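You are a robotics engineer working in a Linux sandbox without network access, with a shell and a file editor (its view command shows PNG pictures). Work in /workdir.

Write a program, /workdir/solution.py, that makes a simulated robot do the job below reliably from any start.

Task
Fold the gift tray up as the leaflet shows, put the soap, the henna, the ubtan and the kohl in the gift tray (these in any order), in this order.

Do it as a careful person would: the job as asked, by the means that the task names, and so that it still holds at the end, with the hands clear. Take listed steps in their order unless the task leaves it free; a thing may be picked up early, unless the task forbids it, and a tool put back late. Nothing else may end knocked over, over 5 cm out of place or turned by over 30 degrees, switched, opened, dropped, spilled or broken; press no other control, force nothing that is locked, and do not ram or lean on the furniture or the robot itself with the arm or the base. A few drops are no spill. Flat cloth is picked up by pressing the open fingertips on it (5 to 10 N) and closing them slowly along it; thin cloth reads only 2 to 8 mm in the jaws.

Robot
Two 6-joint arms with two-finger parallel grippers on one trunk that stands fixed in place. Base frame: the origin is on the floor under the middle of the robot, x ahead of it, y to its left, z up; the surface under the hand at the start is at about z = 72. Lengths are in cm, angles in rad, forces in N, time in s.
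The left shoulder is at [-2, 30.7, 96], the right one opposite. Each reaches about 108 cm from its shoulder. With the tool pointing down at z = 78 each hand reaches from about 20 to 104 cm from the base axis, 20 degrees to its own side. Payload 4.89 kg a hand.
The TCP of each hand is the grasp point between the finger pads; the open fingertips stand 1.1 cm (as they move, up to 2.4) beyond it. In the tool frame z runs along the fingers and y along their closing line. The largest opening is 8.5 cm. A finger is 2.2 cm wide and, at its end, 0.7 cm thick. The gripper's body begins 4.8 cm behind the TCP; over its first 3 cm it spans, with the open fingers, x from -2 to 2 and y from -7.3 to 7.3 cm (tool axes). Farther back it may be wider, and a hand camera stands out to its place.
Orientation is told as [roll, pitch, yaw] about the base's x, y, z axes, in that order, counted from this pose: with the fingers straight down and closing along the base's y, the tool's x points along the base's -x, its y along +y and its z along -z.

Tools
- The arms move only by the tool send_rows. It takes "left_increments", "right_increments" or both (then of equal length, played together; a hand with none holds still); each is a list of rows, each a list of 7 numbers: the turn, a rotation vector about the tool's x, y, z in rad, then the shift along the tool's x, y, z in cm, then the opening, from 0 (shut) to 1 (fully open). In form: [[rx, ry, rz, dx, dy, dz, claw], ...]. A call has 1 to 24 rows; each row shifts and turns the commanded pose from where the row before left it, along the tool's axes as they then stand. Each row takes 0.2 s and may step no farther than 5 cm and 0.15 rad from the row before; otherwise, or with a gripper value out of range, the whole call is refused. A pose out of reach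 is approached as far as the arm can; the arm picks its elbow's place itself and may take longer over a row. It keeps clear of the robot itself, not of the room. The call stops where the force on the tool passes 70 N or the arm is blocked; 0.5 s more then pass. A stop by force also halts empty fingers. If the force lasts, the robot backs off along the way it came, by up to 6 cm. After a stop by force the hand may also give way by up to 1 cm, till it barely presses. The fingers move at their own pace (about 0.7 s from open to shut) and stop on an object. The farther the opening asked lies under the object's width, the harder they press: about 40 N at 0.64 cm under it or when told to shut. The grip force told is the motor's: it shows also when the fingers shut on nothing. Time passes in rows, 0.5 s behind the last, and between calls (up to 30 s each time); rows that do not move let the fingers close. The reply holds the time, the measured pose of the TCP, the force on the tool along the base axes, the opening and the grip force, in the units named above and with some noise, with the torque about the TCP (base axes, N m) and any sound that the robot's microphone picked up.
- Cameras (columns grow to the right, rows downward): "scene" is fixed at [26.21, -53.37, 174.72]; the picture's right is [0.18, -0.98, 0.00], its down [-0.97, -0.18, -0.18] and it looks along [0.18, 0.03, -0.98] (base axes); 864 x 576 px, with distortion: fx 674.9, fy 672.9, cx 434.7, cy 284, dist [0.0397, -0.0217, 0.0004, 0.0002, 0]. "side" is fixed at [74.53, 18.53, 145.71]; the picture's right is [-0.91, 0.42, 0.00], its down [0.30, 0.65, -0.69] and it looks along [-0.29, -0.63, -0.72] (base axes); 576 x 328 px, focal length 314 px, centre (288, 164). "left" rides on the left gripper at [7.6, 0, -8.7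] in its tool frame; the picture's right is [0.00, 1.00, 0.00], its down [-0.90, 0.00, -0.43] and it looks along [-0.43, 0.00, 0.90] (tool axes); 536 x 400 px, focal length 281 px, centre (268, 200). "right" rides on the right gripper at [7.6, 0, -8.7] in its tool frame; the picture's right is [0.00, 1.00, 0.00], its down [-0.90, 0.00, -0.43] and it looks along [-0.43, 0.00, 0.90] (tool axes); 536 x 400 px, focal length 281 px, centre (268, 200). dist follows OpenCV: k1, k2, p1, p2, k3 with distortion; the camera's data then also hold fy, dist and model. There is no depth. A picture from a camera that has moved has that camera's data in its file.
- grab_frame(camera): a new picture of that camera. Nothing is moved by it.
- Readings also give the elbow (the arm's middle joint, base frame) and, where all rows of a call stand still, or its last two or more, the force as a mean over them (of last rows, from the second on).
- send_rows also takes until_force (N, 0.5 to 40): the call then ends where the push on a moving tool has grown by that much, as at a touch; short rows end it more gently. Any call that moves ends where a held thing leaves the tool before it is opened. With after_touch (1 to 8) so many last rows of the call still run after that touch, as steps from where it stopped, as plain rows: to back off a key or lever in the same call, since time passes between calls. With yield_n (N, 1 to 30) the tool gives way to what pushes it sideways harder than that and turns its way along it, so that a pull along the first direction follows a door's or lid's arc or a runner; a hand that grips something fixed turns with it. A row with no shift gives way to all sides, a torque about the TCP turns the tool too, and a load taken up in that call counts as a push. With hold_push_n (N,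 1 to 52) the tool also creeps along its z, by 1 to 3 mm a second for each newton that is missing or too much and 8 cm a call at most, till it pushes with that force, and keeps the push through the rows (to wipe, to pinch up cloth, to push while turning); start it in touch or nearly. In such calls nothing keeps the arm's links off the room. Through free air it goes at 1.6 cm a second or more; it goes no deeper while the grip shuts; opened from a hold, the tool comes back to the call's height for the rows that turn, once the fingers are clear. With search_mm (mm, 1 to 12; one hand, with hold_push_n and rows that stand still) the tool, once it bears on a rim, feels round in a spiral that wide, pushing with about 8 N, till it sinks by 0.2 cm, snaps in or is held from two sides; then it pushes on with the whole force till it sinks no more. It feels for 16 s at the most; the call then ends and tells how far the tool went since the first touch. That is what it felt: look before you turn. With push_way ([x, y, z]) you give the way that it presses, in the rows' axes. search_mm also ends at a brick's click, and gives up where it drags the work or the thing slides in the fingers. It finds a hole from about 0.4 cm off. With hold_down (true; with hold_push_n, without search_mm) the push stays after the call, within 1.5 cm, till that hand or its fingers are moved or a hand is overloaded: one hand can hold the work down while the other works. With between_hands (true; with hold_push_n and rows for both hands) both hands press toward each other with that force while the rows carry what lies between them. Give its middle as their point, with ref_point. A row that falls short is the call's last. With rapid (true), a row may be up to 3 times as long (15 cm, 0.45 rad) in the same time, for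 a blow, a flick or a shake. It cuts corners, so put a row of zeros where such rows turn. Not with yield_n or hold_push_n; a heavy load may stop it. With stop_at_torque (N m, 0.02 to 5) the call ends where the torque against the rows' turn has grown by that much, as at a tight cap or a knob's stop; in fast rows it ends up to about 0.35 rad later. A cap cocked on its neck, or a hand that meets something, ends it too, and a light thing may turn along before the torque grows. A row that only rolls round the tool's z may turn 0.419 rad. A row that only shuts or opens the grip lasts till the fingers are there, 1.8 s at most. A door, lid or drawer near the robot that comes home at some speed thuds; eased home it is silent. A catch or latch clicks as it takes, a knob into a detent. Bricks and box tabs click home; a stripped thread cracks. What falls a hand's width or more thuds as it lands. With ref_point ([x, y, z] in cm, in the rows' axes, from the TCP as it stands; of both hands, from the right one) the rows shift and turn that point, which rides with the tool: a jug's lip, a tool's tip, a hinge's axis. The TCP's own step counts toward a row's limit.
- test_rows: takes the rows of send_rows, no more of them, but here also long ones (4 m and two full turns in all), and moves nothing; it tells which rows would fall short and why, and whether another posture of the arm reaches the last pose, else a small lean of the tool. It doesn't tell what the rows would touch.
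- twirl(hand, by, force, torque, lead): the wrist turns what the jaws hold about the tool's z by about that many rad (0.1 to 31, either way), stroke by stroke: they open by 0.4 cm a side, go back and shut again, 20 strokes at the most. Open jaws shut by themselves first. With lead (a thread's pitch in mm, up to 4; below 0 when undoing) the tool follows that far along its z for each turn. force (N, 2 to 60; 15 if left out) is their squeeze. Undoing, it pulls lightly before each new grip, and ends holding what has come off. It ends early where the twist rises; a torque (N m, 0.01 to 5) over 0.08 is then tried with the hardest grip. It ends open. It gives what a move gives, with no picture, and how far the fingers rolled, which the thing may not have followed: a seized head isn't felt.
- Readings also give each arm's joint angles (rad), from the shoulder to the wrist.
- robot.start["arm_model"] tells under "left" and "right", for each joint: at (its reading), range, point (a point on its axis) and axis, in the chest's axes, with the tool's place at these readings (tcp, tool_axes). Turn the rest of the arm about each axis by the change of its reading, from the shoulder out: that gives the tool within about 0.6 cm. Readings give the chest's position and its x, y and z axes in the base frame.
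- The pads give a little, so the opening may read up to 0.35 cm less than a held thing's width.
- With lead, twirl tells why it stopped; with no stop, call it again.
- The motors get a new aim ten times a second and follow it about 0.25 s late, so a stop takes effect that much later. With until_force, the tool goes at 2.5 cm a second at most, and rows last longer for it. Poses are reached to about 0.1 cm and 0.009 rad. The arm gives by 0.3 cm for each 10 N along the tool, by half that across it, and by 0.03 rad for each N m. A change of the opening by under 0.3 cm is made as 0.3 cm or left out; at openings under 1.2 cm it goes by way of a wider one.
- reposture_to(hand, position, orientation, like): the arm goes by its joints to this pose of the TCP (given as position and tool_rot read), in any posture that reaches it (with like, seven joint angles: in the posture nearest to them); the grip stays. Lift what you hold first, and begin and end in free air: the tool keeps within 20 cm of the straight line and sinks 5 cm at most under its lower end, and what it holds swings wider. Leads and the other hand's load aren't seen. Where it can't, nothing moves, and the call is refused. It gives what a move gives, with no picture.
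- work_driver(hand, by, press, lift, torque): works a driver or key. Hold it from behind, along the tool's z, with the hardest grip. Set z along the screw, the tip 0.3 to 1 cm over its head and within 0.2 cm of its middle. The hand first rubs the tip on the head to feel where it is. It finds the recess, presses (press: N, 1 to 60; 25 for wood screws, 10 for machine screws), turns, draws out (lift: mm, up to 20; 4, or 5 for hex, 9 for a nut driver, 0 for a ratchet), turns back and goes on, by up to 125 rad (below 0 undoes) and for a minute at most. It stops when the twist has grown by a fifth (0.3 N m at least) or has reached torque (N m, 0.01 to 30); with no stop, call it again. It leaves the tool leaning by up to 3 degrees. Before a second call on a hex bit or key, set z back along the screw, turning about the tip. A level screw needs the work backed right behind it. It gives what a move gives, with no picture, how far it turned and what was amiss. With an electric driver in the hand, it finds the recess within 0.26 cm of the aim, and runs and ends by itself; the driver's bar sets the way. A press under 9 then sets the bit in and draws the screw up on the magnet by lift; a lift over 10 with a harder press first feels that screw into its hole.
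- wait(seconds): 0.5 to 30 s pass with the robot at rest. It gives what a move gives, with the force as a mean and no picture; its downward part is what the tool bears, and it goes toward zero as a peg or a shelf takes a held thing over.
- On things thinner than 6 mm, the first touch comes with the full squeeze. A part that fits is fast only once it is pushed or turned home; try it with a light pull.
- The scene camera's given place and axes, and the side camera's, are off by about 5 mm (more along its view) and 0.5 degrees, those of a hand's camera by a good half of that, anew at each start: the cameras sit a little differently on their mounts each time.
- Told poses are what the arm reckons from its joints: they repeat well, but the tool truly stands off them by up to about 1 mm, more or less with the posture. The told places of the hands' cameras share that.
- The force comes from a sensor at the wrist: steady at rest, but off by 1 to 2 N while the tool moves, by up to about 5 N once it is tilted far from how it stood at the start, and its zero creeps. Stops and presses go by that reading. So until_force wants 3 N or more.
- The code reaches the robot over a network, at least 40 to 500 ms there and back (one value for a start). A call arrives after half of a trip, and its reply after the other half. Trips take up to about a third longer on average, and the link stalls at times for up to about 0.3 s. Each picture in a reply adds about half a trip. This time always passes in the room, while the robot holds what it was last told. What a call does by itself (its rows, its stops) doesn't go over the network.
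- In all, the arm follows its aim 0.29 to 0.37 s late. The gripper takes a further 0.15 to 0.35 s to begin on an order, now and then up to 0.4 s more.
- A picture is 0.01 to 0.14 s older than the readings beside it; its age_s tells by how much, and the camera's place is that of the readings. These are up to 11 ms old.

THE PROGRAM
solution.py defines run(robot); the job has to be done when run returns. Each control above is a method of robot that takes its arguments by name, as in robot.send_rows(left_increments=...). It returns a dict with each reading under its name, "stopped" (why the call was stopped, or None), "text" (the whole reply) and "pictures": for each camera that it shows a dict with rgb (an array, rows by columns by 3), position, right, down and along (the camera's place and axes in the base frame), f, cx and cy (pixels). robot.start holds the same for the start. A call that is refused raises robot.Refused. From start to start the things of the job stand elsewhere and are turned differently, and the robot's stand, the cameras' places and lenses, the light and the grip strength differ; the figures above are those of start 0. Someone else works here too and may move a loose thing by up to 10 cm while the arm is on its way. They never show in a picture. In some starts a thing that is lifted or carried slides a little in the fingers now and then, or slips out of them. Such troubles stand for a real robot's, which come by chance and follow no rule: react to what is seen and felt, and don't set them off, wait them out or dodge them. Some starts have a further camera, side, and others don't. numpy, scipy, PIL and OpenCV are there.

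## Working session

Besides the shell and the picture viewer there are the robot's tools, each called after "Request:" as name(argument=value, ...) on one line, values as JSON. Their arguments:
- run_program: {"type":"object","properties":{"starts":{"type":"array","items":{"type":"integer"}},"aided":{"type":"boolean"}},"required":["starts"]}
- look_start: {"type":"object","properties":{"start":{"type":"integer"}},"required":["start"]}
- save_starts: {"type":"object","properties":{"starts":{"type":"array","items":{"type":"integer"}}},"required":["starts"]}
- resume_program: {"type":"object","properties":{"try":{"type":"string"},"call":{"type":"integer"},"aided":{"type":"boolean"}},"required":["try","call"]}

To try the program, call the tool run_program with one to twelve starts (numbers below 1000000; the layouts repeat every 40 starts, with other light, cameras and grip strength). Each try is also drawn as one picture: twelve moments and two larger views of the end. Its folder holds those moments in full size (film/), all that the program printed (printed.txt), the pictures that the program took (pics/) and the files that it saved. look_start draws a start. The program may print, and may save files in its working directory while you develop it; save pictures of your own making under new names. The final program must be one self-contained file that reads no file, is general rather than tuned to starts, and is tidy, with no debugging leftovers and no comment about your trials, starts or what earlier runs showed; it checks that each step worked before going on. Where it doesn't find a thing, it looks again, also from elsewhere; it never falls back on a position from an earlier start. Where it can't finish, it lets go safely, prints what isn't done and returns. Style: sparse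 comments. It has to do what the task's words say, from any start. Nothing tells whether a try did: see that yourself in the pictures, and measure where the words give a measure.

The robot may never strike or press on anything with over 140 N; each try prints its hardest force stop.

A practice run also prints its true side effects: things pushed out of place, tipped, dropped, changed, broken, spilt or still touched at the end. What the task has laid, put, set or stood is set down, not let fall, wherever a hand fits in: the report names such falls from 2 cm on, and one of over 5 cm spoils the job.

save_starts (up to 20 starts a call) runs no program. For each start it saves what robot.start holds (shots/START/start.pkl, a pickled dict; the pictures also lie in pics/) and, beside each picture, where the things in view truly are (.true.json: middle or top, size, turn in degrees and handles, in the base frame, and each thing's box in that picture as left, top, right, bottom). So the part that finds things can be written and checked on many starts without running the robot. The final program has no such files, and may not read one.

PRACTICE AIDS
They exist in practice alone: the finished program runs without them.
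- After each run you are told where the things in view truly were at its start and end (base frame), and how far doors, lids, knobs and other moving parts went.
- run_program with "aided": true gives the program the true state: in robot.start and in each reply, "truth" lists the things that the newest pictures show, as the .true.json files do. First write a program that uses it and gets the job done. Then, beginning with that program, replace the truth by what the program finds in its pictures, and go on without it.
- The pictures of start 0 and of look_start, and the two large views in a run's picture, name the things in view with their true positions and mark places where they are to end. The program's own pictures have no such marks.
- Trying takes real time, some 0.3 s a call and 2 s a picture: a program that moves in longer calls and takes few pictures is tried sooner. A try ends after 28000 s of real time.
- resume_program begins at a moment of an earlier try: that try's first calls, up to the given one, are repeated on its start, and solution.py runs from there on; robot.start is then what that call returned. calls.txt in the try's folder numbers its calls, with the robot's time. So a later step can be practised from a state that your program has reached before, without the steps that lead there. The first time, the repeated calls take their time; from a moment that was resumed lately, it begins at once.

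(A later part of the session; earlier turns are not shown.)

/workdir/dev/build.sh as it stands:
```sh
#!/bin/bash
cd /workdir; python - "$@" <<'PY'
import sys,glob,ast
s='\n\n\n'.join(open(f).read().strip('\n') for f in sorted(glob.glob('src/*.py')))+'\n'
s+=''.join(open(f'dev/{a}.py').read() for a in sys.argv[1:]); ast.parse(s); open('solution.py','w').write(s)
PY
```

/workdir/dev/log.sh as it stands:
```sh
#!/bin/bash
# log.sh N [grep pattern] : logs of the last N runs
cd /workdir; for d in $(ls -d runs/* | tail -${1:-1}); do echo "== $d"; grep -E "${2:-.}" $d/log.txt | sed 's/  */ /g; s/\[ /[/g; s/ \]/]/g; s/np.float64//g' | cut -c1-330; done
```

Request:
run_program(starts=[208,248,281,296], aided=true)

```text
start 208: the program ran to its end; ended at 831 s after 342 calls; force stops 0; side effects: none; picture: runs/057_start208/film.png
truly, at the start (base frame, cm): gift tray middle [49.4, -45.7, 72.1], turned 106.0 degrees; soap middle [48.2, -5.8, 73.3], turned 137.0 degrees; gift tray inside top [49.0, -45.8, 72.3], turned 106.0 degrees; henna middle [66.4, -76.8, 73.1], turned -9.0 degrees; ubtan middle [70.6, 3.7, 73.5], turned -29.0 degrees; kohl middle [80.2, -58.8, 73.1], turned 165.0 degrees; gift tray back wall middle [39.9, -48.3, 72.1], turned to 0.0 degrees (shut 90.0, open 0.0); gift tray left back ear middle [43.7, -61.2, 72.1], turned to 0.0 degrees (shut 90.0, open 0.0); gift tray left outer wall middle [53.1, -59.2, 72.1], turned to 0.0 degrees (shut 90.0, open 0.0); gift tray left wall top middle [54.1, -62.5, 72.1], turned to 0.0 degrees (shut 90.0, open 0.0); gift tray front wall middle [58.8, -43.0, 72.1], turned to 0.0 degrees (shut 90.0, open 0.0); gift tray left front ear middle [62.3, -56.1, 72.1], turned to 0.0 degrees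 (shut 90.0, open 0.0); gift tray right back ear middle [36.5, -35.3, 72.1], turned to 0.0 degrees (shut 90.0, open 0.0); gift tray left inner wall middle [55.0, -65.8, 72.1], turned to 0.0 degrees (shut 90.0, open 0.0); gift tray right outer wall middle [45.6, -32.2, 72.1], turned to 0.0 degrees (shut 90.0, open 0.0); gift tray right inner wall middle [43.8, -25.5, 72.1], turned to 0.0 degrees (shut 90.0, open 0.0)
truly, at the end (base frame, cm): gift tray middle [50.1, -27.0, 72.1], turned 115.0 degrees; soap middle [48.0, -22.3, 73.6], turned -92.0 degrees; gift tray inside top [49.7, -27.2, 72.3], turned 115.0 degrees; henna middle [52.0, -31.3, 73.4], turned 81.0 degrees; ubtan middle [46.7, -29.1, 73.8], turned 19.0 degrees; kohl middle [53.6, -24.9, 73.4], turned -145.0 degrees; gift tray front wall middle [56.2, -24.2, 75.3], turned to 89.4 degrees (shut 90.0, open 0.0); gift tray right wall top middle [45.7, -17.5, 78.4], turned to 92.7 degrees (shut 90.0, open 0.0); gift tray left wall top middle [54.5, -36.6, 78.4], turned to 93.7 degrees (shut 90.0, open 0.0); gift tray back wall middle [44.0, -29.8, 75.3], turned to 89.4 degrees (shut 90.0, open 0.0); gift tray right inner wall middle [45.8, -17.8, 75.3], turned to 86.6 degrees (shut 90.0, open 0.0); gift tray left inner wall middle [54.3, -36.2, 75.3], turned to 85.7 degrees (shut 90.0, open 0.0); gift tray right outer wall middle [45.5, -17.1, 75.3], turned to 89.6 degrees (shut 90.0, open 0.0); gift tray left outer wall middle [54.6, -36.9, 75.3], turned to 89.6 degrees (shut 90.0, open 0.0); gift tray right back ear middle [42.3, -19.0, 75.2], turned to 89.6 degrees (shut 90.0, open 0.0); gift tray left back ear middle [51.1, -38.1, 75.2], turned to 89.6 degrees (shut 90.0, open 0.0)
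truly, parts that move: gift tray back wall turns from 90 (shut) to 0 (open) degrees: 0 at the start, 0 to 143.3 on the way, 89.4 at the end; gift tray left back ear turns from 90 (shut) to 0 (open) degrees: 0 at the start, -19.3 to 144.6 on the way, 89.6 at the end; gift tray left outer wall turns from 90 (shut) to 0 (open) degrees: 0 at the start, 0 to 90.3 on the way, 89.6 at the end; gift tray left wall top turns from 90 (shut) to 0 (open) degrees: 0 at the start, 0 to 98.8 on the way, 93.7 at the end; gift tray front wall turns from 90 (shut) to 0 (open) degrees: 0 at the start, 0 to 142.1 on the way, 89.4 at the end; gift tray left front ear turns from 90 (shut) to 0 (open) degrees: 0 at the start, -15.9 to 140.7 on the way, 89.6 at the end; gift tray right back ear turns from 90 (shut) to 0 (open) degrees: 0 at the start, -19.3 to 144.5 on the way, 89.6 at the end; gift tray left inner wall turns from 90 (shut) to 0 (open) degrees: 0 at the start, 0 to 108.3 on the way, 85.7 at the end

start 248: the program ran to its end; ended at 963 s after 356 calls; force stops 0; side effects: none; picture: runs/057_start248/film.png
truly, at the start (base frame, cm): gift tray middle [49.4, -45.7, 72.1], turned 106.0 degrees; soap middle [48.2, -5.8, 73.3], turned 137.0 degrees; gift tray inside top [49.0, -45.8, 72.3], turned 106.0 degrees; henna middle [66.4, -76.8, 73.1], turned -9.0 degrees; ubtan middle [70.6, 3.7, 73.5], turned -29.0 degrees; kohl middle [80.2, -58.8, 73.1], turned 165.0 degrees; gift tray back wall middle [39.9, -48.3, 72.1], turned to 0.0 degrees (shut 90.0, open 0.0); gift tray right back ear middle [36.5, -35.3, 72.1], turned to 0.0 degrees (shut 90.0, open 0.0); gift tray left back ear middle [43.7, -61.2, 72.1], turned to 0.0 degrees (shut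 90.0, open 0.0); gift tray right outer wall middle [45.6, -32.2, 72.1], turned to 0.0 degrees (shut 90.0, open 0.0); gift tray left outer wall middle [53.1, -59.2, 72.1], turned to 0.0 degrees (shut 90.0, open 0.0); gift tray right wall top middle [44.7, -28.8, 72.1], turned to 0.0 degrees (shut 90.0, open 0.0); gift tray front wall middle [58.8, -43.0, 72.1], turned to 0.0 degrees (shut 90.0, open 0.0); gift tray left wall top middle [54.1, -62.5, 72.1], turned to 0.0 degrees (shut 90.0, open 0.0); gift tray right inner wall middle [43.8, -25.5, 72.1], turned to 0.0 degrees (shut 90.0, open 0.0); gift tray right front ear middle [55.1, -30.1, 72.1], turned to 0.0 degrees (shut 90.0, open 0.0)
truly, at the end (base frame, cm): gift tray middle [50.5, -26.2, 72.1], turned 116.0 degrees; soap middle [48.3, -21.7, 73.6], turned -91.0 degrees; gift tray inside top [50.2, -26.4, 72.3], turned 116.0 degrees; henna middle [52.8, -30.7, 73.4], turned 82.0 degrees; ubtan middle [47.3, -28.2, 73.8], turned 1.0 degrees; kohl middle [54.0, -24.2, 73.4], turned -143.0 degrees; gift tray front wall middle [56.6, -23.4, 75.3], turned to 89.4 degrees (shut 90.0, open 0.0); gift tray right wall top middle [46.0, -16.8, 78.4], turned to 92.8 degrees (shut 90.0, open 0.0); gift tray left wall top middle [55.1, -35.7, 78.4], turned to 93.6 degrees (shut 90.0, open 0.0); gift tray back wall middle [44.5, -29.1, 75.3], turned to 89.4 degrees (shut 90.0, open 0.0); gift tray right inner wall middle [46.2, -17.1, 75.3], turned to 86.6 degrees (shut 90.0, open 0.0); gift tray left inner wall middle [54.9, -35.4, 75.3], turned to 85.7 degrees (shut 90.0, open 0.0); gift tray right outer wall middle [45.9, -16.5, 75.3], turned to 89.6 degrees (shut 90.0, open 0.0); gift tray left outer wall middle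 [55.2, -36.0, 75.3], turned to 89.6 degrees (shut 90.0, open 0.0); gift tray right back ear middle [42.7, -18.4, 75.2], turned to 89.6 degrees (shut 90.0, open 0.0); gift tray left back ear middle [51.7, -37.3, 75.2], turned to 89.6 degrees (shut 90.0, open 0.0)
truly, parts that move: gift tray back wall turns from 90 (shut) to 0 (open) degrees: 0 at the start, 0 to 142.6 on the way, 89.4 at the end; gift tray right back ear turns from 90 (shut) to 0 (open) degrees: 0 at the start, -17.3 to 142.9 on the way, 89.6 at the end; gift tray left back ear turns from 90 (shut) to 0 (open) degrees: 0 at the start, -17.3 to 144.4 on the way, 89.6 at the end; gift tray right outer wall turns from 90 (shut) to 0 (open) degrees: 0 at the start, 0 to 90.4 on the way, 89.6 at the end; gift tray left outer wall turns from 90 (shut) to 0 (open) degrees: 0 at the start, 0 to 90.3 on the way, 89.6 at the end; gift tray right wall top turns from 90 (shut) to 0 (open) degrees: 0 at the start, 0 to 94 on the way, 92.8 at the end; gift tray front wall turns from 90 (shut) to 0 (open) degrees: 0 at the start, 0 to 141.1 on the way, 89.4 at the end; gift tray left wall top turns from 90 (shut) to 0 (open) degrees: 0 at the start, 0 to 99.2 on the way, 93.6 at the end

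start 281: the program ran to its end; ended at 917 s after 353 calls; force stops 0; side effects: none; picture: runs/057_start281/film.png
truly, at the start (base frame, cm): gift tray middle [50.4, -43.8, 72.1], turned -117.0 degrees; soap middle [65.4, -18.4, 73.3], turned 137.0 degrees; gift tray inside top [50.8, -44.0, 72.3], turned -117.0 degrees; henna middle [43.4, -81.3, 73.1], turned -144.0 degrees; ubtan middle [63.7, 1.4, 73.5], turned 137.0 degrees; kohl middle [59.5, -67.9, 73.1], turned 129.0 degrees; gift tray right inner wall middle [40.8, -62.4, 72.1], turned to 0.0 degrees (shut 90.0, open 0.0); gift tray right wall top middle [42.4, -59.3, 72.1], turned to 0.0 degrees (shut 90.0, open 0.0); gift tray right outer wall middle [44.0, -56.2, 72.1], turned to 0.0 degrees (shut 90.0, open 0.0); gift tray right front ear middle [35.7, -51.3, 72.1], turned to 0.0 degrees (shut 90.0, open 0.0); gift tray right back ear middle [52.8, -60.2, 72.1], turned to 0.0 degrees (shut 90.0, open 0.0); gift tray left inner wall middle [60.0, -25.2, 72.1], turned to 0.0 degrees (shut 90.0, open 0.0); gift tray left wall top middle [58.4, -28.2, 72.1], turned to 0.0 degrees (shut 90.0, open 0.0); gift tray left front ear middle [48.0, -27.4, 72.1], turned to 0.0 degrees (shut 90.0, open 0.0); gift tray left outer wall middle [56.8, -31.3, 72.1], turned to 0.0 degrees (shut 90.0, open 0.0)
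truly, at the end (base frame, cm): gift tray middle [56.1, -22.2, 72.1], turned -120.0 degrees; soap middle [58.7, -17.8, 73.6], turned -146.0 degrees; gift tray inside top [56.5, -22.4, 72.3], turned -120.0 degrees; henna middle [53.9, -26.3, 73.4], turned 26.0 degrees; ubtan middle [52.5, -20.7, 73.8], turned 102.0 degrees; kohl middle [59.7, -23.9, 73.4], turned 149.0 degrees; gift tray back wall middle [62.0, -25.5, 75.3], turned to 89.3 degrees (shut 90.0, open 0.0); gift tray left wall top middle [61.4, -13.0, 78.4], turned to 92.8 degrees (shut 90.0, open 0.0); gift tray right wall top middle [50.9, -31.3, 78.4], turned to 94.2 degrees (shut 90.0, open 0.0); gift tray front wall middle [50.3, -18.9, 75.3], turned to 89.3 degrees (shut 90.0, open 0.0); gift tray left inner wall middle [61.2, -13.4, 75.3], turned to 86.5 degrees (shut 90.0, open 0.0); gift tray right inner wall middle [51.1, -31.0, 75.3], turned to 85.1 degrees (shut 90.0, open 0.0); gift tray left outer wall middle [61.5, -12.8, 75.3], turned to 89.6 degrees (shut 90.0, open 0.0); gift tray right outer wall middle [50.8, -31.6, 75.3], turned to 89.6 degrees (shut 90.0, open 0.0); gift tray left front ear middle [58.1, -11.2, 75.2], turned to 89.6 degrees (shut 90.0, open 0.0); gift tray right front ear middle [47.7, -29.5, 75.2], turned to 89.6 degrees (shut 90.0, open 0.0)
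truly, parts that move: gift tray right inner wall turns from 90 (shut) to 0 (open) degrees: 0 at the start, 0 to 108.8 on the way, 85.1 at the end; gift tray right wall top turns from 90 (shut) to 0 (open) degrees: 0 at the start, 0 to 98.7 on the way, 94.2 at the end; gift tray right outer wall turns from 90 (shut) to 0 (open) degrees: 0 at the start, 0 to 89.9 on the way, 89.6 at the end; gift tray right front ear turns from 90 (shut) to 0 (open) degrees: 0 at the start, -18.1 to 145.6 on the way, 89.6 at the end; gift tray right back ear turns from 90 (shut) to 0 (open) degrees: 0 at the start, -12 to 139.3 on the way, 89.6 at the end; gift tray left inner wall turns from 90 (shut) to 0 (open) degrees: 0 at the start, 0 to 112.2 on the way, 86.5 at the end; gift tray left wall top turns from 90 (shut) to 0 (open) degrees: 0 at the start, 0 to 94.1 on the way, 92.8 at the end; gift tray left front ear turns from 90 (shut) to 0 (open) degrees: 0 at the start, -18.1 to 142.4 on the way, 89.6 at the end

start 296: the program ran to its end; ended at 797 s after 318 calls; force stops 0; side effects: none; picture: runs/057_start296/film.png
truly, at the start (base frame, cm): gift tray middle [61.9, -48.0, 72.1], turned -67.0 degrees; soap middle [46.9, -4.6, 73.3], turned 66.0 degrees; gift tray inside top [62.3, -47.8, 72.3], turned -67.0 degrees; henna middle [78.7, -79.9, 73.1], turned -178.0 degrees; ubtan middle [61.3, -1.4, 73.5], turned -171.0 degrees; kohl middle [92.1, -53.2, 73.1], turned 25.0 degrees; gift tray front wall middle [52.9, -51.9, 72.1], turned to 0.0 degrees (shut 90.0, open 0.0); gift tray right front ear middle [58.4, -64.2, 72.1], turned to 0.0 degrees (shut 90.0, open 0.0); gift tray right outer wall middle [67.5, -60.8, 72.1], turned to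 0.0 degrees (shut 90.0, open 0.0); gift tray left front ear middle [47.7, -39.4, 72.1], turned to 0.0 degrees (shut 90.0, open 0.0); gift tray right wall top middle [68.8, -64.0, 72.1], turned to 0.0 degrees (shut 90.0, open 0.0); gift tray right inner wall middle [70.2, -67.2, 72.1], turned to 0.0 degrees (shut 90.0, open 0.0); gift tray left outer wall middle [56.4, -35.1, 72.1], turned to 0.0 degrees (shut 90.0, open 0.0); gift tray back wall middle [70.9, -44.1, 72.1], turned to 0.0 degrees (shut 90.0, open 0.0); gift tray left wall top middle [55.0, -31.9, 72.1], turned to 0.0 degrees (shut 90.0, open 0.0); gift tray right back ear middle [76.1, -56.5, 72.1], turned to 0.0 degrees (shut 90.0, open 0.0)
truly, at the end (base frame, cm): gift tray middle [54.7, -20.1, 72.1], turned -59.0 degrees; soap middle [52.1, -15.8, 73.6], turned 95.0 degrees; gift tray inside top [55.0, -19.9, 72.3], turned -59.0 degrees; henna middle [57.4, -24.4, 73.4], turned -93.0 degrees; ubtan middle [51.9, -22.4, 73.8], turned -117.0 degrees; kohl middle [58.2, -17.8, 73.4], turned -3.0 degrees; gift tray back wall middle [60.4, -16.6, 75.3], turned to 89.4 degrees (shut 90.0, open 0.0); gift tray left wall top middle [49.3, -11.1, 78.4], turned to 92.6 degrees (shut 90.0, open 0.0); gift tray right wall top middle [60.2, -29.1, 78.4], turned to 93.7 degrees (shut 90.0, open 0.0); gift tray front wall middle [49.0, -23.6, 75.3], turned to 89.4 degrees (shut 90.0, open 0.0); gift tray left inner wall middle [49.4, -11.4, 75.3], turned to 86.7 degrees (shut 90.0, open 0.0); gift tray right inner wall middle [60.0, -28.8, 75.3], turned to 85.7 degrees (shut 90.0, open 0.0); gift tray left outer wall middle [49.1, -10.8, 75.3], turned to 89.6 degrees (shut 90.0, open 0.0); gift tray right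 outer wall middle [60.3, -29.4, 75.3], turned to 89.6 degrees (shut 90.0, open 0.0); gift tray left front ear middle [46.1, -13.0, 75.2], turned to 89.6 degrees (shut 90.0, open 0.0); gift tray right front ear middle [57.0, -31.0, 75.2], turned to 89.6 degrees (shut 90.0, open 0.0)
truly, parts that move: gift tray front wall turns from 90 (shut) to 0 (open) degrees: 0 at the start, 0 to 143.1 on the way, 89.4 at the end; gift tray right front ear turns from 90 (shut) to 0 (open) degrees: 0 at the start, -18.6 to 144.4 on the way, 89.6 at the end; gift tray right outer wall turns from 90 (shut) to 0 (open) degrees: 0 at the start, 0 to 90.4 on the way, 89.6 at the end; gift tray left front ear turns from 90 (shut) to 0 (open) degrees: 0 at the start, -18.6 to 144.3 on the way, 89.6 at the end; gift tray right wall top turns from 90 (shut) to 0 (open) degrees: 0 at the start, 0 to 99.6 on the way, 93.7 at the end; gift tray right inner wall turns from 90 (shut) to 0 (open) degrees: 0 at the start, 0 to 109 on the way, 85.7 at the end; gift tray left outer wall turns from 90 (shut) to 0 (open) degrees: 0 at the start, 0 to 90.4 on the way, 89.6 at the end; gift tray back wall turns from 90 (shut) to 0 (open) degrees: 0 at the start, 0 to 141.3 on the way, 89.4 at the end
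```

```bash
cd /workdir && dev/log.sh 4 "STOPPED|Trouble|Not done|MOVED|GONE|Traceback|Error|set False|end .* False|drew|slid" | cut -c1-160; dev/build.sh && rm -rf src_056 && cp -r src src_057 && tail -5 solution.py && awk 'length>100' solution.py | wc -l && md5sum solution.py
```

```text
== runs/057_start208
[16 26s] slid to [7.5, -16.5, 15.2] gain 2.7
[23 40s] slid to [7.8, -16.6, 16.1] gain 3.0
[30 54s] slid to [7.9, -16.5, 16.3] gain 3.0
[37 67s] slid to [8.1, -16.2, 17.6] gain 3.0
[100 235s] slid to [4.8, -16.7, 21.5] gain 2.0
[137 339s] slid to [-2.6, -12.1, 19.1] gain 2.0
[270 688s] slid to [-13.8, -14.1, 19.3] gain 2.0
== runs/057_start248
[16 31s] slid to [7.5, -16.5, 14.9] gain 2.8
[23 47s] slid to [7.9, -16.4, 16.1] gain 3.0
[30 62s] slid to [8.1, -16.4, 16.6] gain 3.0
[37 78s] slid to [8.1, -16.3, 16.6] gain 3.0
[44 94s] slid to [8.0, -16.3, 16.6] gain 3.0
[51 109s] slid to [8.1, -16.3, 16.7] gain 3.0
[124 326s] slid to [4.8, -16.7, 21.5] gain 2.1
[161 442s] slid to [-3.0, -12.0, 18.8] gain 2.1
[284 799s] slid to [-14.3, -13.3, 20.3] gain 2.1
== runs/057_start281
[32 76s] slid to [-9.9, -10.1, -30.1] gain 1.4
[40 99s] slid to [-15.0, -9.1, -30.0] gain 1.4
[101 272s] slid to [-12.5, -4.6, -31.5] gain 1.4
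[139 384s] slid to [-19.4, -14.9, -30.7] gain 1.4
[234 647s] slid to [-19.3, -5.6, -30.6] gain 1.4
== runs/057_start296
[16 27s] slid to [4.7, -13.9, 10.1] gain 1.4
[75 188s] slid to [0.9, -14.8, 9.9] gain 1.4
[110 286s] slid to [-3.2, -15.5, 16.7] gain 2.1
[235 618s] slid to [-14.3, -14.6, 20.0] gain 2.1
[243 640s] slid to [-19.5, -14.9, 19.7] gain 2.1
    except Exception as reason:
        print('Trouble:', reason)
    job.bench.leave()
    undone = ', '.join(job.undone())
    print(f'Not done: {undone}.' if undone else 'The tray is folded and packed.')
0
9d0f50ce7c26fb0af2f3b22e10520b98  solution.py
```

```bash
cd /workdir && cat src/2_vision.py
```

```text
NEIGHBOURS = vec(*[step for step in product((0, -1, 1), repeat=3) if any(step)])
BALL = NEIGHBOURS / np.linalg.norm(NEIGHBOURS, axis=1, keepdims=True)
# Edges of an open finger in tool axes: two ends, and the way from the dark to the light side.
PAD_EDGES = vec(((1.1, 4.45, 0.67), (1.1, 4.9, 0.67), Z),
                ((0.7, 4.25, 0.88), (-0.7, 4.25, 0.88), Z),
                ((-1.1, 4.31, 0.42), (-1.1, 4.31, -2.38), -Y),
                ((1.1, 4.43, 0.52), (1.1, 4.43, -2.48), Y),
                ((1.1, 4.97, -1.08), (1.1, 4.97, -2.48), -Y),
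                ((1.1, 4.45, -2.76), (1.1, 4.9, -2.76), Z))


class View:
    """A picture, sorted by colour into table, card and the rest, less what the arms hide."""

    def __init__(self, picture, links, weight=1.0):
        self.camera, self.weight = picture, weight
        self.mount(np.zeros(6))
        self.rgb = cv2.GaussianBlur(np.asarray(picture['rgb'], np.float32), (0, 0), 0.8)
        self.clear = ~self.paint([np.vstack([a + 1.15 * r * BALL, b + 1.15 * r * BALL])
                                  for a, b, r in links if np.linalg.norm(b - self.eye) > 4])
        red, green, blue = np.log(self.rgb + 12).transpose(2, 0, 1)
        tones = np.dstack([red - blue, green - (red + blue) / 2, blue])
        bluish = self.clear & (tones[..., 0] < -0.2) & (abs(tones[..., 1] - 0.04) < 0.08)
        tones -= np.median(tones[bluish], 0) if bluish.sum() > 2000 else (-0.4, 0.04, 4.8)
        self.warm, self.green, self.light = tones.transpose(2, 0, 1)
        blue = (self.warm < 0.27) & (self.green < 0.15) & (self.light > -0.9)
        level = cv2.blur(self.light * blue, (41, 41)) / (cv2.blur(1.0 * blue, (41, 41)) + 1e-3)
        self.glare = (self.rgb[..., 0] > 246) & (self.rgb[..., 2] > 190)
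        self.table = blue & (self.light > level - 0.33) & ~self.glare
        self.pink = ~self.table & (self.green < -0.065) & (self.light > -1.2)
        self.card = self.pink | self.glare

    def mount(self, error):
        """Sets the camera off its told place by a shift and a turn in its own axes."""
        axes = vec(*[self.camera[name] for name in ('right', 'down', 'along')]).T
        self.eye = self.camera['position'] + axes @ error[:3]
        self.axes = axes @ turn(error[3:], 1)

    def project(self, points):
        camera = self.camera
        x, y, depth = np.moveaxis((points - self.eye) @ self.axes, -1, 0)
        x, y = x / np.maximum(depth, 0.5), y / np.maximum(depth, 0.5)
        if camera.get('dist') is not None:
            k1, k2, p1, p2, k3 = camera['dist']
            r = np.minimum(x * x + y * y, 1.2)
            gain, near = 1 + r * (k1 + r * (k2 + r * k3)), r < 1.2
            x, y = (x * gain + near * (2 * p1 * x * y + p2 * (r + 2 * x * x)),
                    y * gain + near * (2 * p2 * x * y + p1 * (r + 2 * y * y)))
        return np.stack([camera['f'] * x + camera['cx'] - 0.5,
                         camera.get('fy', camera['f']) * y + camera['cy'] - 0.5], -1)

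    def ground(self, column, row, height):
        """Roughly where a pixel's ray meets a level above the table."""
        camera = self.camera
        ray = self.axes @ (column - camera['cx'], row - camera['cy'], camera['f'])
        return (self.eye + ray * (TABLE_Z + height - self.eye[2]) / ray[2])[:2]

    def paint(self, solids, spot=None):
        """The pixels that convex solids cover."""
        points = np.vstack(solids) if spot is None else to_base(spot, np.vstack(solids))
        pixels, depths = self.project(points), (points - self.eye) @ self.axes[:, 2] - 0.5
        mask, last = np.zeros(self.rgb.shape[:2], np.uint8), 0
        for solid in solids:
            own, last = slice(last, last + len(solid)), last + len(solid)
            outline = pixels[own]
            if depths[own].min() < 0:
                outline = self.project(cut_off(points[own], depths[own]))
            if len(outline):
                hull = cv2.convexHull(np.round(outline * 16).astype(np.int32))
                cv2.fillConvexPoly(mask, hull, 1, cv2.LINE_8, 4)
        return mask.view(bool)

    def sample(self, image, points):
        """Values of an image at a grid of points, 0 outside the picture."""
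        pixels = self.project(points).astype(np.float32)
        return cv2.remap(image.astype(np.float32), pixels, None, cv2.INTER_LINEAR)

    def ballot(self, votes):
        return self, (votes * self.clear * self.weight).astype(np.float32)

    def votes(self, own, table):
        """For each pixel, how much it speaks for a thing of that colour on the table."""
        rest = np.where(self.paint([prism(rectangle(*TABLE_SIZE), 0, 0)], table), 0.3, -0.3)
        return np.where(self.table, -1, np.where(own, 1, rest))


def cut_off(corners, depths):
    """The corners of that part of a convex solid whose depth is positive."""
    ahead = depths > 0
    share = (depths[ahead, None] / (depths[ahead, None] - depths[~ahead]))[..., None]
    cuts = corners[ahead, None] * (1 - share) + corners[~ahead] * share
    return np.vstack([corners[ahead], cuts.reshape(-1, 3)])


def mount_error(view, pose):
    """How a hand's camera sits off its told place, from where it shows the open fingers."""
    edges = np.vstack([PAD_EDGES, PAD_EDGES * (1, -1, 1)]) @ pose[1].T
    points = pose[0] + np.linspace(edges[:, 0], edges[:, 1], 12).reshape(-1, 3)
    across = np.tile(edges[:, 2], (12, 1))
    shade = np.log(view.rgb.sum(2) + 30)

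    def misfit(error):
        view.mount(error)
        dark, light = (map_coordinates(shade, view.project(points + k * across).T[::-1], order=1)
                       for k in (-0.035, 0.035))
        return 0.004 * error[3:] @ error[3:] - np.tanh(2 * (light - dark)).mean()

    shifts = vec(*product(np.arange(-1, 1.05, 0.1), repeat=3))
    dark, light = (view.sample(shade, points + k * across - shifts[:, None] @ view.axes.T)
                   for k in (-0.1, 0.1))
    rough = shifts[np.tanh(2.5 * (light - dark)).mean(1).argmax()]
    return minimize(misfit, vec(*rough, 0, 0, 0), options=dict(eps=0.002, maxiter=40)).x


def support(ballots, solids, spot):
    return sum(float(votes[view.paint(solids, spot)].sum()) for view, votes in ballots)


def fit(ballots, solids, spot, step=1.0, finest=0.05):
    """Shifts and turns a shape until its outline gathers the most votes."""
    degrees_per_cm = np.degrees(1 / np.abs(np.vstack(solids)[:, :2]).max())
    best = support(ballots, solids, spot)
    while step >= finest:
        before = best
        for change in NEIGHBOURS * (step, step, step * degrees_per_cm):
            score = support(ballots, solids, moved(spot, *change))
            if score > best:
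                best, spot = score, moved(spot, *change)
        if best == before:
            step /= 2
    return spot


def search(ballots, solids, yaws):
    """The best spot for a flat shape anywhere round the robot, to about 2 cm."""
    xs, ys = np.arange(-20, 150, 2.0), np.arange(-140, 140, 2.0)
    grid = np.stack(np.meshgrid(xs, ys, [TABLE_Z]), -1)[:, :, 0]
    plan = sum(view.sample(votes, grid) for view, votes in ballots)
    found = []
    for yaw in yaws:
        stamp = np.zeros((81, 81), np.float32)
        for solid in solids:
            corners = np.round((solid @ turn(Z, yaw).T)[:, :2] / 2 + 40).astype(np.int32)
            cv2.fillConvexPoly(stamp, cv2.convexHull(corners), 1)
        scores = cv2.filter2D(plan, -1, stamp, borderType=cv2.BORDER_CONSTANT)
        _, score, _, (column, row) = cv2.minMaxLoc(scores)
        found.append((score, xs[column], ys[row], yaw))
    return vec(*max(found)[1:])


def find_table(views):
    ballots = [view.ballot(view.table - 0.4) for view in views]
    top = [prism(rectangle(*TABLE_SIZE), 0, 0)]
    return fit(ballots, top, search(ballots, top, range(-165, -10, 5)), 2, 0.2)


def find_blank(views, table):
    top = [prism(rectangle(*TABLE_SIZE), 0, 0)]
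    ballots = [view.ballot(np.maximum(view.pink, 0.6 * view.glare * view.paint(top, table)) - 0.5)
               for view in views]
    blank = tray_shape(flat_folds())
    return fit(ballots, blank, search(ballots, blank, table[2] + np.arange(-90, 90, 6)), 1, 0.1)


def find_leaflet(views, table, tray_solids):
    ballots = []
    for view in views:
        white = (view.warm < 0.65) & (view.light > -0.1) & ~view.pink
        ballots.append(view.ballot(view.votes(white, table) * ~view.paint(tray_solids)))
    shape = leaflet_shape()
    spots = [moved(table, x, y) for x in range(-42, 43, 6) for y in range(-20, 21, 5)]
    return fit(ballots, shape, max(spots, key=lambda spot: support(ballots, shape, spot)), 2, 0.2)


def follow_tray(views, tray, folds, table, leaflet):
    """Where the tray now lies near that spot, and the share of its outline that it fills."""
    shape = tray_shape(folds)
    ballots = []
    for view in views:
        votes = view.votes(view.card, table)
        if leaflet is not None:
            votes = np.where(view.paint(leaflet_shape(), leaflet), view.pink - 0.7, votes)
        ballots.append(view.ballot(votes))
    spots = [moved(tray, x, y) for x, y in product(range(-12, 13, 3), repeat=2)]
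    tray = fit(ballots, shape, max(spots, key=lambda spot: support(ballots, shape, spot)))
    folded = folds[-1, 0] == folds[1, 0] == LOCKED
    seen = np.concatenate([np.extract(view.paint(shape, tray) & view.clear,
                                      ~view.table if folded else view.card) for view in views])
    return tray, seen.sum() / max(len(seen), 2000)


def crease_angle(view, tray, folds, crease):
    """The angle of a standing wall or ear, from the fluted edge that it shows; else 0."""
    sx, sy = crease
    angles = np.arange(-30 if sx else 40, 126.0)
    if sx:
        along = np.arange(1.5, 6.1, 0.1)
        up = np.interp(along, *np.transpose(EAR[:1:-1]))
        edge = np.column_stack([along, up, 0 * along])
        lines = [on_wall(sy, folds[0, sy], on_ear(sx, angle, edge)) for angle in angles]
    else:
        edge = np.arange(-10, 10, 0.1)[:, None] * X + WALL * Y
        lines = [on_wall(sy, angle, edge) for angle in angles]
    lines = to_base(tray, lines)
    green = view.sample(view.rgb[..., 1], lines)
    usable = view.sample(view.clear & ~view.table, lines) > 0.5
    ripple = np.abs(green[:, :-8] + green[:, 8:] - 2 * green[:, 4:-4])
    scores = (np.minimum(ripple, 60) * (usable[:, :-8] & usable[:, 8:])).mean(1)
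    scores = np.convolve(scores, np.ones(3) / 3, 'same')
    return angles[scores.argmax()] if scores.max() > 8 else 0


def fold_state(views, tray, folds, crease):
    """Roughly how far a long wall or an end is folded, by its outline."""
    ballots = [view.ballot(view.card - 0.5) for view in views]
    ends = [(outer, bend, bend) for outer in range(0, 63, 9) for bend in range(0, 71, 7)]
    return max(range(0, 91, 7) if crease[1] else ends + [LOCKED],
               key=lambda state: support(ballots, tray_shape({**folds, crease: state}), tray))


def hue_of(rgb):
    return np.degrees(np.arctan2(rgb @ (0, np.sqrt(3), -np.sqrt(3)), rgb @ (2, -1, -1)))


def name_by_colour(rgb, dark=215):
    red, green, blue = np.moveaxis(rgb, -1, 0) / dark
    hue = hue_of(rgb)
    tests = (hue > 80) & (green - blue > 0.07), (red - blue < 0.26) & (red < 1), hue > 38
    return np.select(tests, ['henna', 'kohl', 'ubtan'], 'soap')


def blobs_of(view, area):
    """Patches that differ from the table: whole, without their shadows, and colour by colour."""
    area = area & ~view.table
    solid = area & ((view.warm > 0.38) | (view.green > 0.15) | (view.light < -1.2))
    solid &= ~view.card | (view.light < -0.25)
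    names = name_by_colour(view.rgb)
    for mask in (area, solid, *(solid & (names == name) for name in GOODS)):
        mask = binary_fill_holes(mask) & area
        count, labels = cv2.connectedComponents(
            cv2.morphologyEx(mask.astype(np.uint8), cv2.MORPH_OPEN, np.ones((7, 7))))
        yield from (labels == label for label in range(1, count))


def find_goods(view, table, known_solids):
    """The goods that a picture shows lying free on the table, by name."""
    top = view.paint([prism(rectangle(*np.subtract(TABLE_SIZE, 1)), 0, 0)], table)
    free = view.clear & ~view.paint(known_solids)
    found = {}
    for blob in blobs_of(view, top & free):
        core = cv2.erode(blob.astype(np.uint8), np.ones((5, 5))).view(bool)
        name = str(name_by_colour(view.rgb[core].mean(0)))
        shape = good_shape(name)
        row, column = np.argwhere(blob).mean(0)
        x, y = view.ground(column, row, GOODS[name][2] / 2)
        spots = [vec(x, y, yaw) for yaw in range(0, 180, 15)]
        if not 0.5 < blob.sum() / max(view.paint(shape, spots[0]).sum(), 1) < 1.7:
            continue
        ballots = [(view, (np.where(blob, 1, np.where(view.table, -1, -0.2)) * free))]
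        spot = fit(ballots, shape, max(spots, key=lambda spot: support(ballots, shape, spot)), 0.5)
        outline = view.paint(shape, spot)
        whole = cv2.contourArea(cv2.convexHull(view.project(to_base(spot, shape[0])).astype('f')))
        match = (outline & blob).sum() / max((outline | blob).sum(), whole)
        ring = cv2.dilate(outline.view(np.uint8), np.ones((13, 13))).view(bool) & ~outline
        if match > max(0.73, found.get(name, (0,))[0]) and view.table[ring].mean() > 0.25:
            found[name] = match, spot
    return {name: spot for name, (_, spot) in found.items()}


def find_packed(view, tray, names):
    """Which of these goods a picture from above shows in the folded tray, as spots of the tray."""
    inside = view.paint([prism(rectangle(*INSIDE), 0, 3.5)], tray) & view.clear
    card = view.paint([prism(rectangle(*INSIDE), 0, WALL)], tray) & view.clear & view.pink
    red, green = view.rgb[..., 0], view.rgb[..., 1]
    tones = np.dstack([hue_of(view.rgb), np.log((red + 12) / (green + 12)), red - green])
    usual = np.median(tones[card], 0)
    hue, (_, redness, richness) = tones[..., 0] - usual[0], (tones / usual).transpose(2, 0, 1)
    colours = name_by_colour(view.rgb, np.percentile(red[card], 60))
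    odd = (np.hypot(hue / 10, (redness - 1.1) / 0.6) > 1) | (richness < 0.55)
    odd &= inside & (~view.glare | (green - view.rgb[..., 2] > 15))
    colours[(colours == 'soap') & (richness < 1)] = ''
    found = {}
    for name in names:
        shape, own = [good_shape(name)[0] + CARD * Z], odd & (colours == name)
        ballots = [view.ballot(np.select([own, odd, view.glare], [1, 0.2, 0], -1))]
        yaws = range(0, 180, 180 if name in JARS else 30)
        spots = [moved(tray, *place) for place in product(range(-8, 9, 2), range(-4, 5, 2), yaws)]
        spot = max(spots, key=lambda spot: support(ballots, shape, spot))
        if odd[view.paint(shape, spot)].mean() > 0.3:
            spot = fit(ballots, shape, spot, 0.5)
        outline = view.paint(shape, spot)
        if (odd | view.glare)[outline].mean() > 0.6 and own[outline].mean() > 0.3:
            found[name] = vec(*to_local(tray, centre(spot))[:2], spot[2] - tray[2])
            odd &= ~outline
    return found
```

```bash
cd /workdir && cat src/4_arms.py
```

```text
class Stopped(Exception):
    """A move met something, or the hand lost what it held."""


class Arms:
    """Moves one hand at a time and takes the pictures."""

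    REST = {'left': vec(48, 38, -90), 'right': vec(38, -72, -135)}

    def __init__(self, robot, room):
        self.robot, self.room, self.reading = robot, room, robot.start
        self.aim = {hand: self.pose(hand) for hand in SIDE}
        self.mount_errors = {hand: [] for hand in SIDE}
        self.load = dict.fromkeys(SIDE)
        self.holder = self.bearing = None
        self.clicked = False

    def pose(self, hand):
        axes = Rotation.from_euler('xyz', self.reading[hand + '_tool_rot']).as_matrix() @ DOWN
        opening = np.clip(self.reading[hand + '_opening'], 0, OPEN)
        return vec(*self.reading[hand + '_position']), axes, opening

    def tip(self, hand):
        position, axes, opening = self.pose(hand)
        return position + axes[:, 2] * tip_length(opening)

    def force(self, hand):
        return vec(*self.reading[hand + '_wrist_force'])

    def joints(self, hand):
        return np.delete(self.reading[hand + '_joint angles'], 2)

    def links(self, hand):
        return arm_at(hand, self.joints(hand))[2] + hand_links(self.pose(hand))

    def view(self, camera):
        picture = self.robot.grab_frame(camera=camera)['pictures'][camera]
        links = self.links('left') + self.links('right')
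        if camera not in SIDE:
            return View(picture, links, weight=0.3)
        view, errors = View(picture, links), self.mount_errors[camera]
        if len(errors) < 5 and self.pose(camera)[2] > OPEN - 0.06:
            errors.append(mount_error(view, self.pose(camera)))
        view.mount(np.median(errors or [np.zeros(6)], 0))
        if self.load[camera]:
            length, width, height = GOODS[self.load[camera]]
            held = prism(rectangle(length + 1.5, width + 0.5), -height, 1)
            view.clear &= ~view.paint([self.tip(camera) + held @ self.pose(camera)[1].T])
        return view

    def note(self, reading):
        self.reading = reading
        self.clicked |= 'click' in reading['text']
        if reading['stopped']:
            for hand in SIDE:
                self.aim_here(hand)

    def wait(self, seconds):
        self.note(self.robot.wait(seconds=seconds))

    def aim_here(self, hand):
        self.aim[hand] = (*self.pose(hand)[:2], self.aim[hand][2])

    def rows(self, hand, poses, step):
        """Rows through the poses, each with the aim it leaves; rounding is carried on."""
        position, axes, opening = self.aim[hand]
        for goal in poses:
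            start = position, axes, opening
            swing = Rotation.from_matrix(axes.T @ goal[1]).as_rotvec()
            count = int(max(np.linalg.norm(goal[0] - position) / step,
                            np.linalg.norm(swing) / 0.14)) + 1
            for share in np.arange(1, count + 1) / count:
                shift = ((start[0] + (goal[0] - start[0]) * share - position) @ axes).round(2)
                spin = Rotation.from_matrix(axes.T @ start[1]) * Rotation.from_rotvec(swing * share)
                spin = spin.as_rotvec().round(3)
                opening = start[2] + (goal[2] - start[2]) * share
                position = position + axes @ shift
                axes = axes @ Rotation.from_rotvec(spin).as_matrix()
                row = vec(*spin, *shift, np.clip(opening / OPEN, 0, 1)).tolist()
                yield row, (position, axes, opening)

    def feel(self, hand, poses, step=4.5, **options):
        """Goes through the poses and tells whether something stopped the hand."""
        plan, jolts = list(self.rows(hand, poses, step)), 0
        while plan:
            rows, aims = zip(*plan)
            if self.holder == OTHER[hand] and self.force(self.holder)[2] < self.bearing[2] / 2:
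                self.bear_down(self.holder, self.bearing)
            try:
                reading = self.robot.send_rows(**{hand + '_increments': list(rows[:24])}, **options)
            except self.robot.Refused as refusal:
                raise Stopped(str(refusal)) from refusal
            stop = re.search(r'row (\d+) \((\w+) hand', reading['stopped'] or '')
            done = int(stop[1]) if stop else 24
            self.aim[hand], plan = aims[:max(done, 1)][-1], plan[done:]
            self.note(reading)
            if not reading['stopped']:
                continue
            # The move goes on where card only slid off the fingers or the other hand was jolted.
            if stop and stop[2] == self.holder != hand and jolts < 2:
                jolts += 1
                done = cdist([aim[0] for aim in aims[:done + 1]], [self.aim[hand][0]]).argmin()
            elif self.load[hand] or not stop or 'left the tool' not in reading['stopped']:
                return True
            plan = list(self.rows(hand, aims[done:] or aims[-1:], step))
        return False

    def move(self, hand, poses, step=4.5, **options):
        if self.feel(hand, poses, step, **options):
            raise Stopped(self.reading['stopped'])

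    def lift(self, hand, height):
        self.move(hand, [raised(self.aim[hand], height)])

    def bear_down(self, hand, force):
        """Presses down until the hand is next moved, so that it bears that force."""
        self.holder, self.bearing = hand, force
        press = dict(hold_push_n=float(force[2]), hold_down=True,
                     push_way=(-self.aim[hand][1][2]).tolist())
        self.move(hand, [self.aim[hand]] * 6, **press)
        self.aim_here(hand)
        for _ in range(2):
            position, axes, opening = self.aim[hand]
            position = position + (self.force(hand) - force) * (1, 1, 0) / STIFFNESS
            self.move(hand, [(position, axes, opening)] * 3, **press)

    def let_go(self):
        hand, self.holder = self.holder, None
        if hand:
            self.lift(hand, 10)
            self.aim_here(hand)

    def set_opening(self, hand, opening):
        self.move(hand, [(*self.aim[hand][:2], opening)])

    def carries(self, hand):
        """Whether the fingers still press on what they took."""
        name = self.load[hand]
        if name and (self.reading[hand + '_finger_force'] < 5 or self.pose(hand)[2] < 1):
            self.load[hand] = None
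        return bool(self.load[hand])

    def release(self, hand):
        name, self.load[hand] = self.load[hand], None
        self.set_opening(hand, GOODS[name][1] + 0.6)

    def free_path(self, hand, goal):
        """The shortest of a few ways that has room to spare, else the widest of them."""
        start, other = self.aim[hand], OTHER[hand]
        others = body_of(other, self.pose(other), self.joints(other))

        def gap(poses):
            return min((self.room.clearance(hand, pose, others) for pose in poses), default=-9)

        detours = [[]] + [[at_height(start, a), at_height(goal, b)]
                          for a, b in ((18, 18), (26, 26), (34, 34), (0, 22), (22, 0))]
        for a, b in detours[1:4]:
            detours += [[a, drawn_in(hand, a), drawn_in(hand, b), b],
                        [a, self.rest_pose(hand, goal[2]), b]]
        paths = [joint_path(hand, [start, *detour, goal]) for detour in detours]
        for path in paths:
            if gap(path) > max(min(4 if self.load[hand] else 2.5, gap([start, goal])) - 0.5, 0.5):
                return path
        path = max(paths, key=gap)
        if gap(path) < min(gap([start]) - 0.3, 0.2):
            raise Stopped('there is no free way')
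        return path

    def travel(self, hand, goal):
        """Goes through free air and takes the place where the hand settles as its new aim."""
        if all(np.allclose(wanted, now, 0, near)
               for wanted, now, near in zip(goal, self.aim[hand], (0.3, 0.01, 0.05))):
            return
        path = self.free_path(hand, goal)
        self.move(hand, path + path[-1:] * 2, 4.9)
        self.aim[hand] = self.pose(hand)[0], *self.aim[hand][1:]
        if np.linalg.norm(self.pose(hand)[0] - goal[0]) > 1.5:
            self.aim_here(hand)
            raise Stopped('the arm fell short')

    def rest_pose(self, hand, opening):
        return tip_pose(self.REST[hand], (0, 0, 32), -90, opening)

    def rest(self, hand):
        self.travel(hand, self.rest_pose(hand, self.aim[hand][2]))


def at_height(pose, height):
    return raised(pose, max(0, TABLE_Z + height - pose[0][2]))


def drawn_in(hand, pose):
    out = (pose[0] - SHOULDER[hand]) * (1, 1, 0)
    return pose[0] + out * (50 / np.linalg.norm(out) - 1), *pose[1:]


def joint_path(hand, poses):
    """Poses in between, even in the joints and in height; none if one is out of reach."""
    path, angles = [], [joints_for(hand, pose) for pose in poses]
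    if any(q is None for q in angles):
        return path
    for a, b, qa, qb in zip(poses, poses[1:], angles, angles[1:]):
        count = int(max(np.linalg.norm(b[0] - a[0]) / 3.8, np.abs(qb - qa).max() / 0.13)) + 1
        for share in np.arange(1, count + 1) / count:
            position, axes, _ = arm_at(hand, qa + (qb - qa) * share)
            position[2] = a[0][2] + (b[0][2] - a[0][2]) * share
            path.append((position, axes, a[2] + (b[2] - a[2]) * share))
    return path
```

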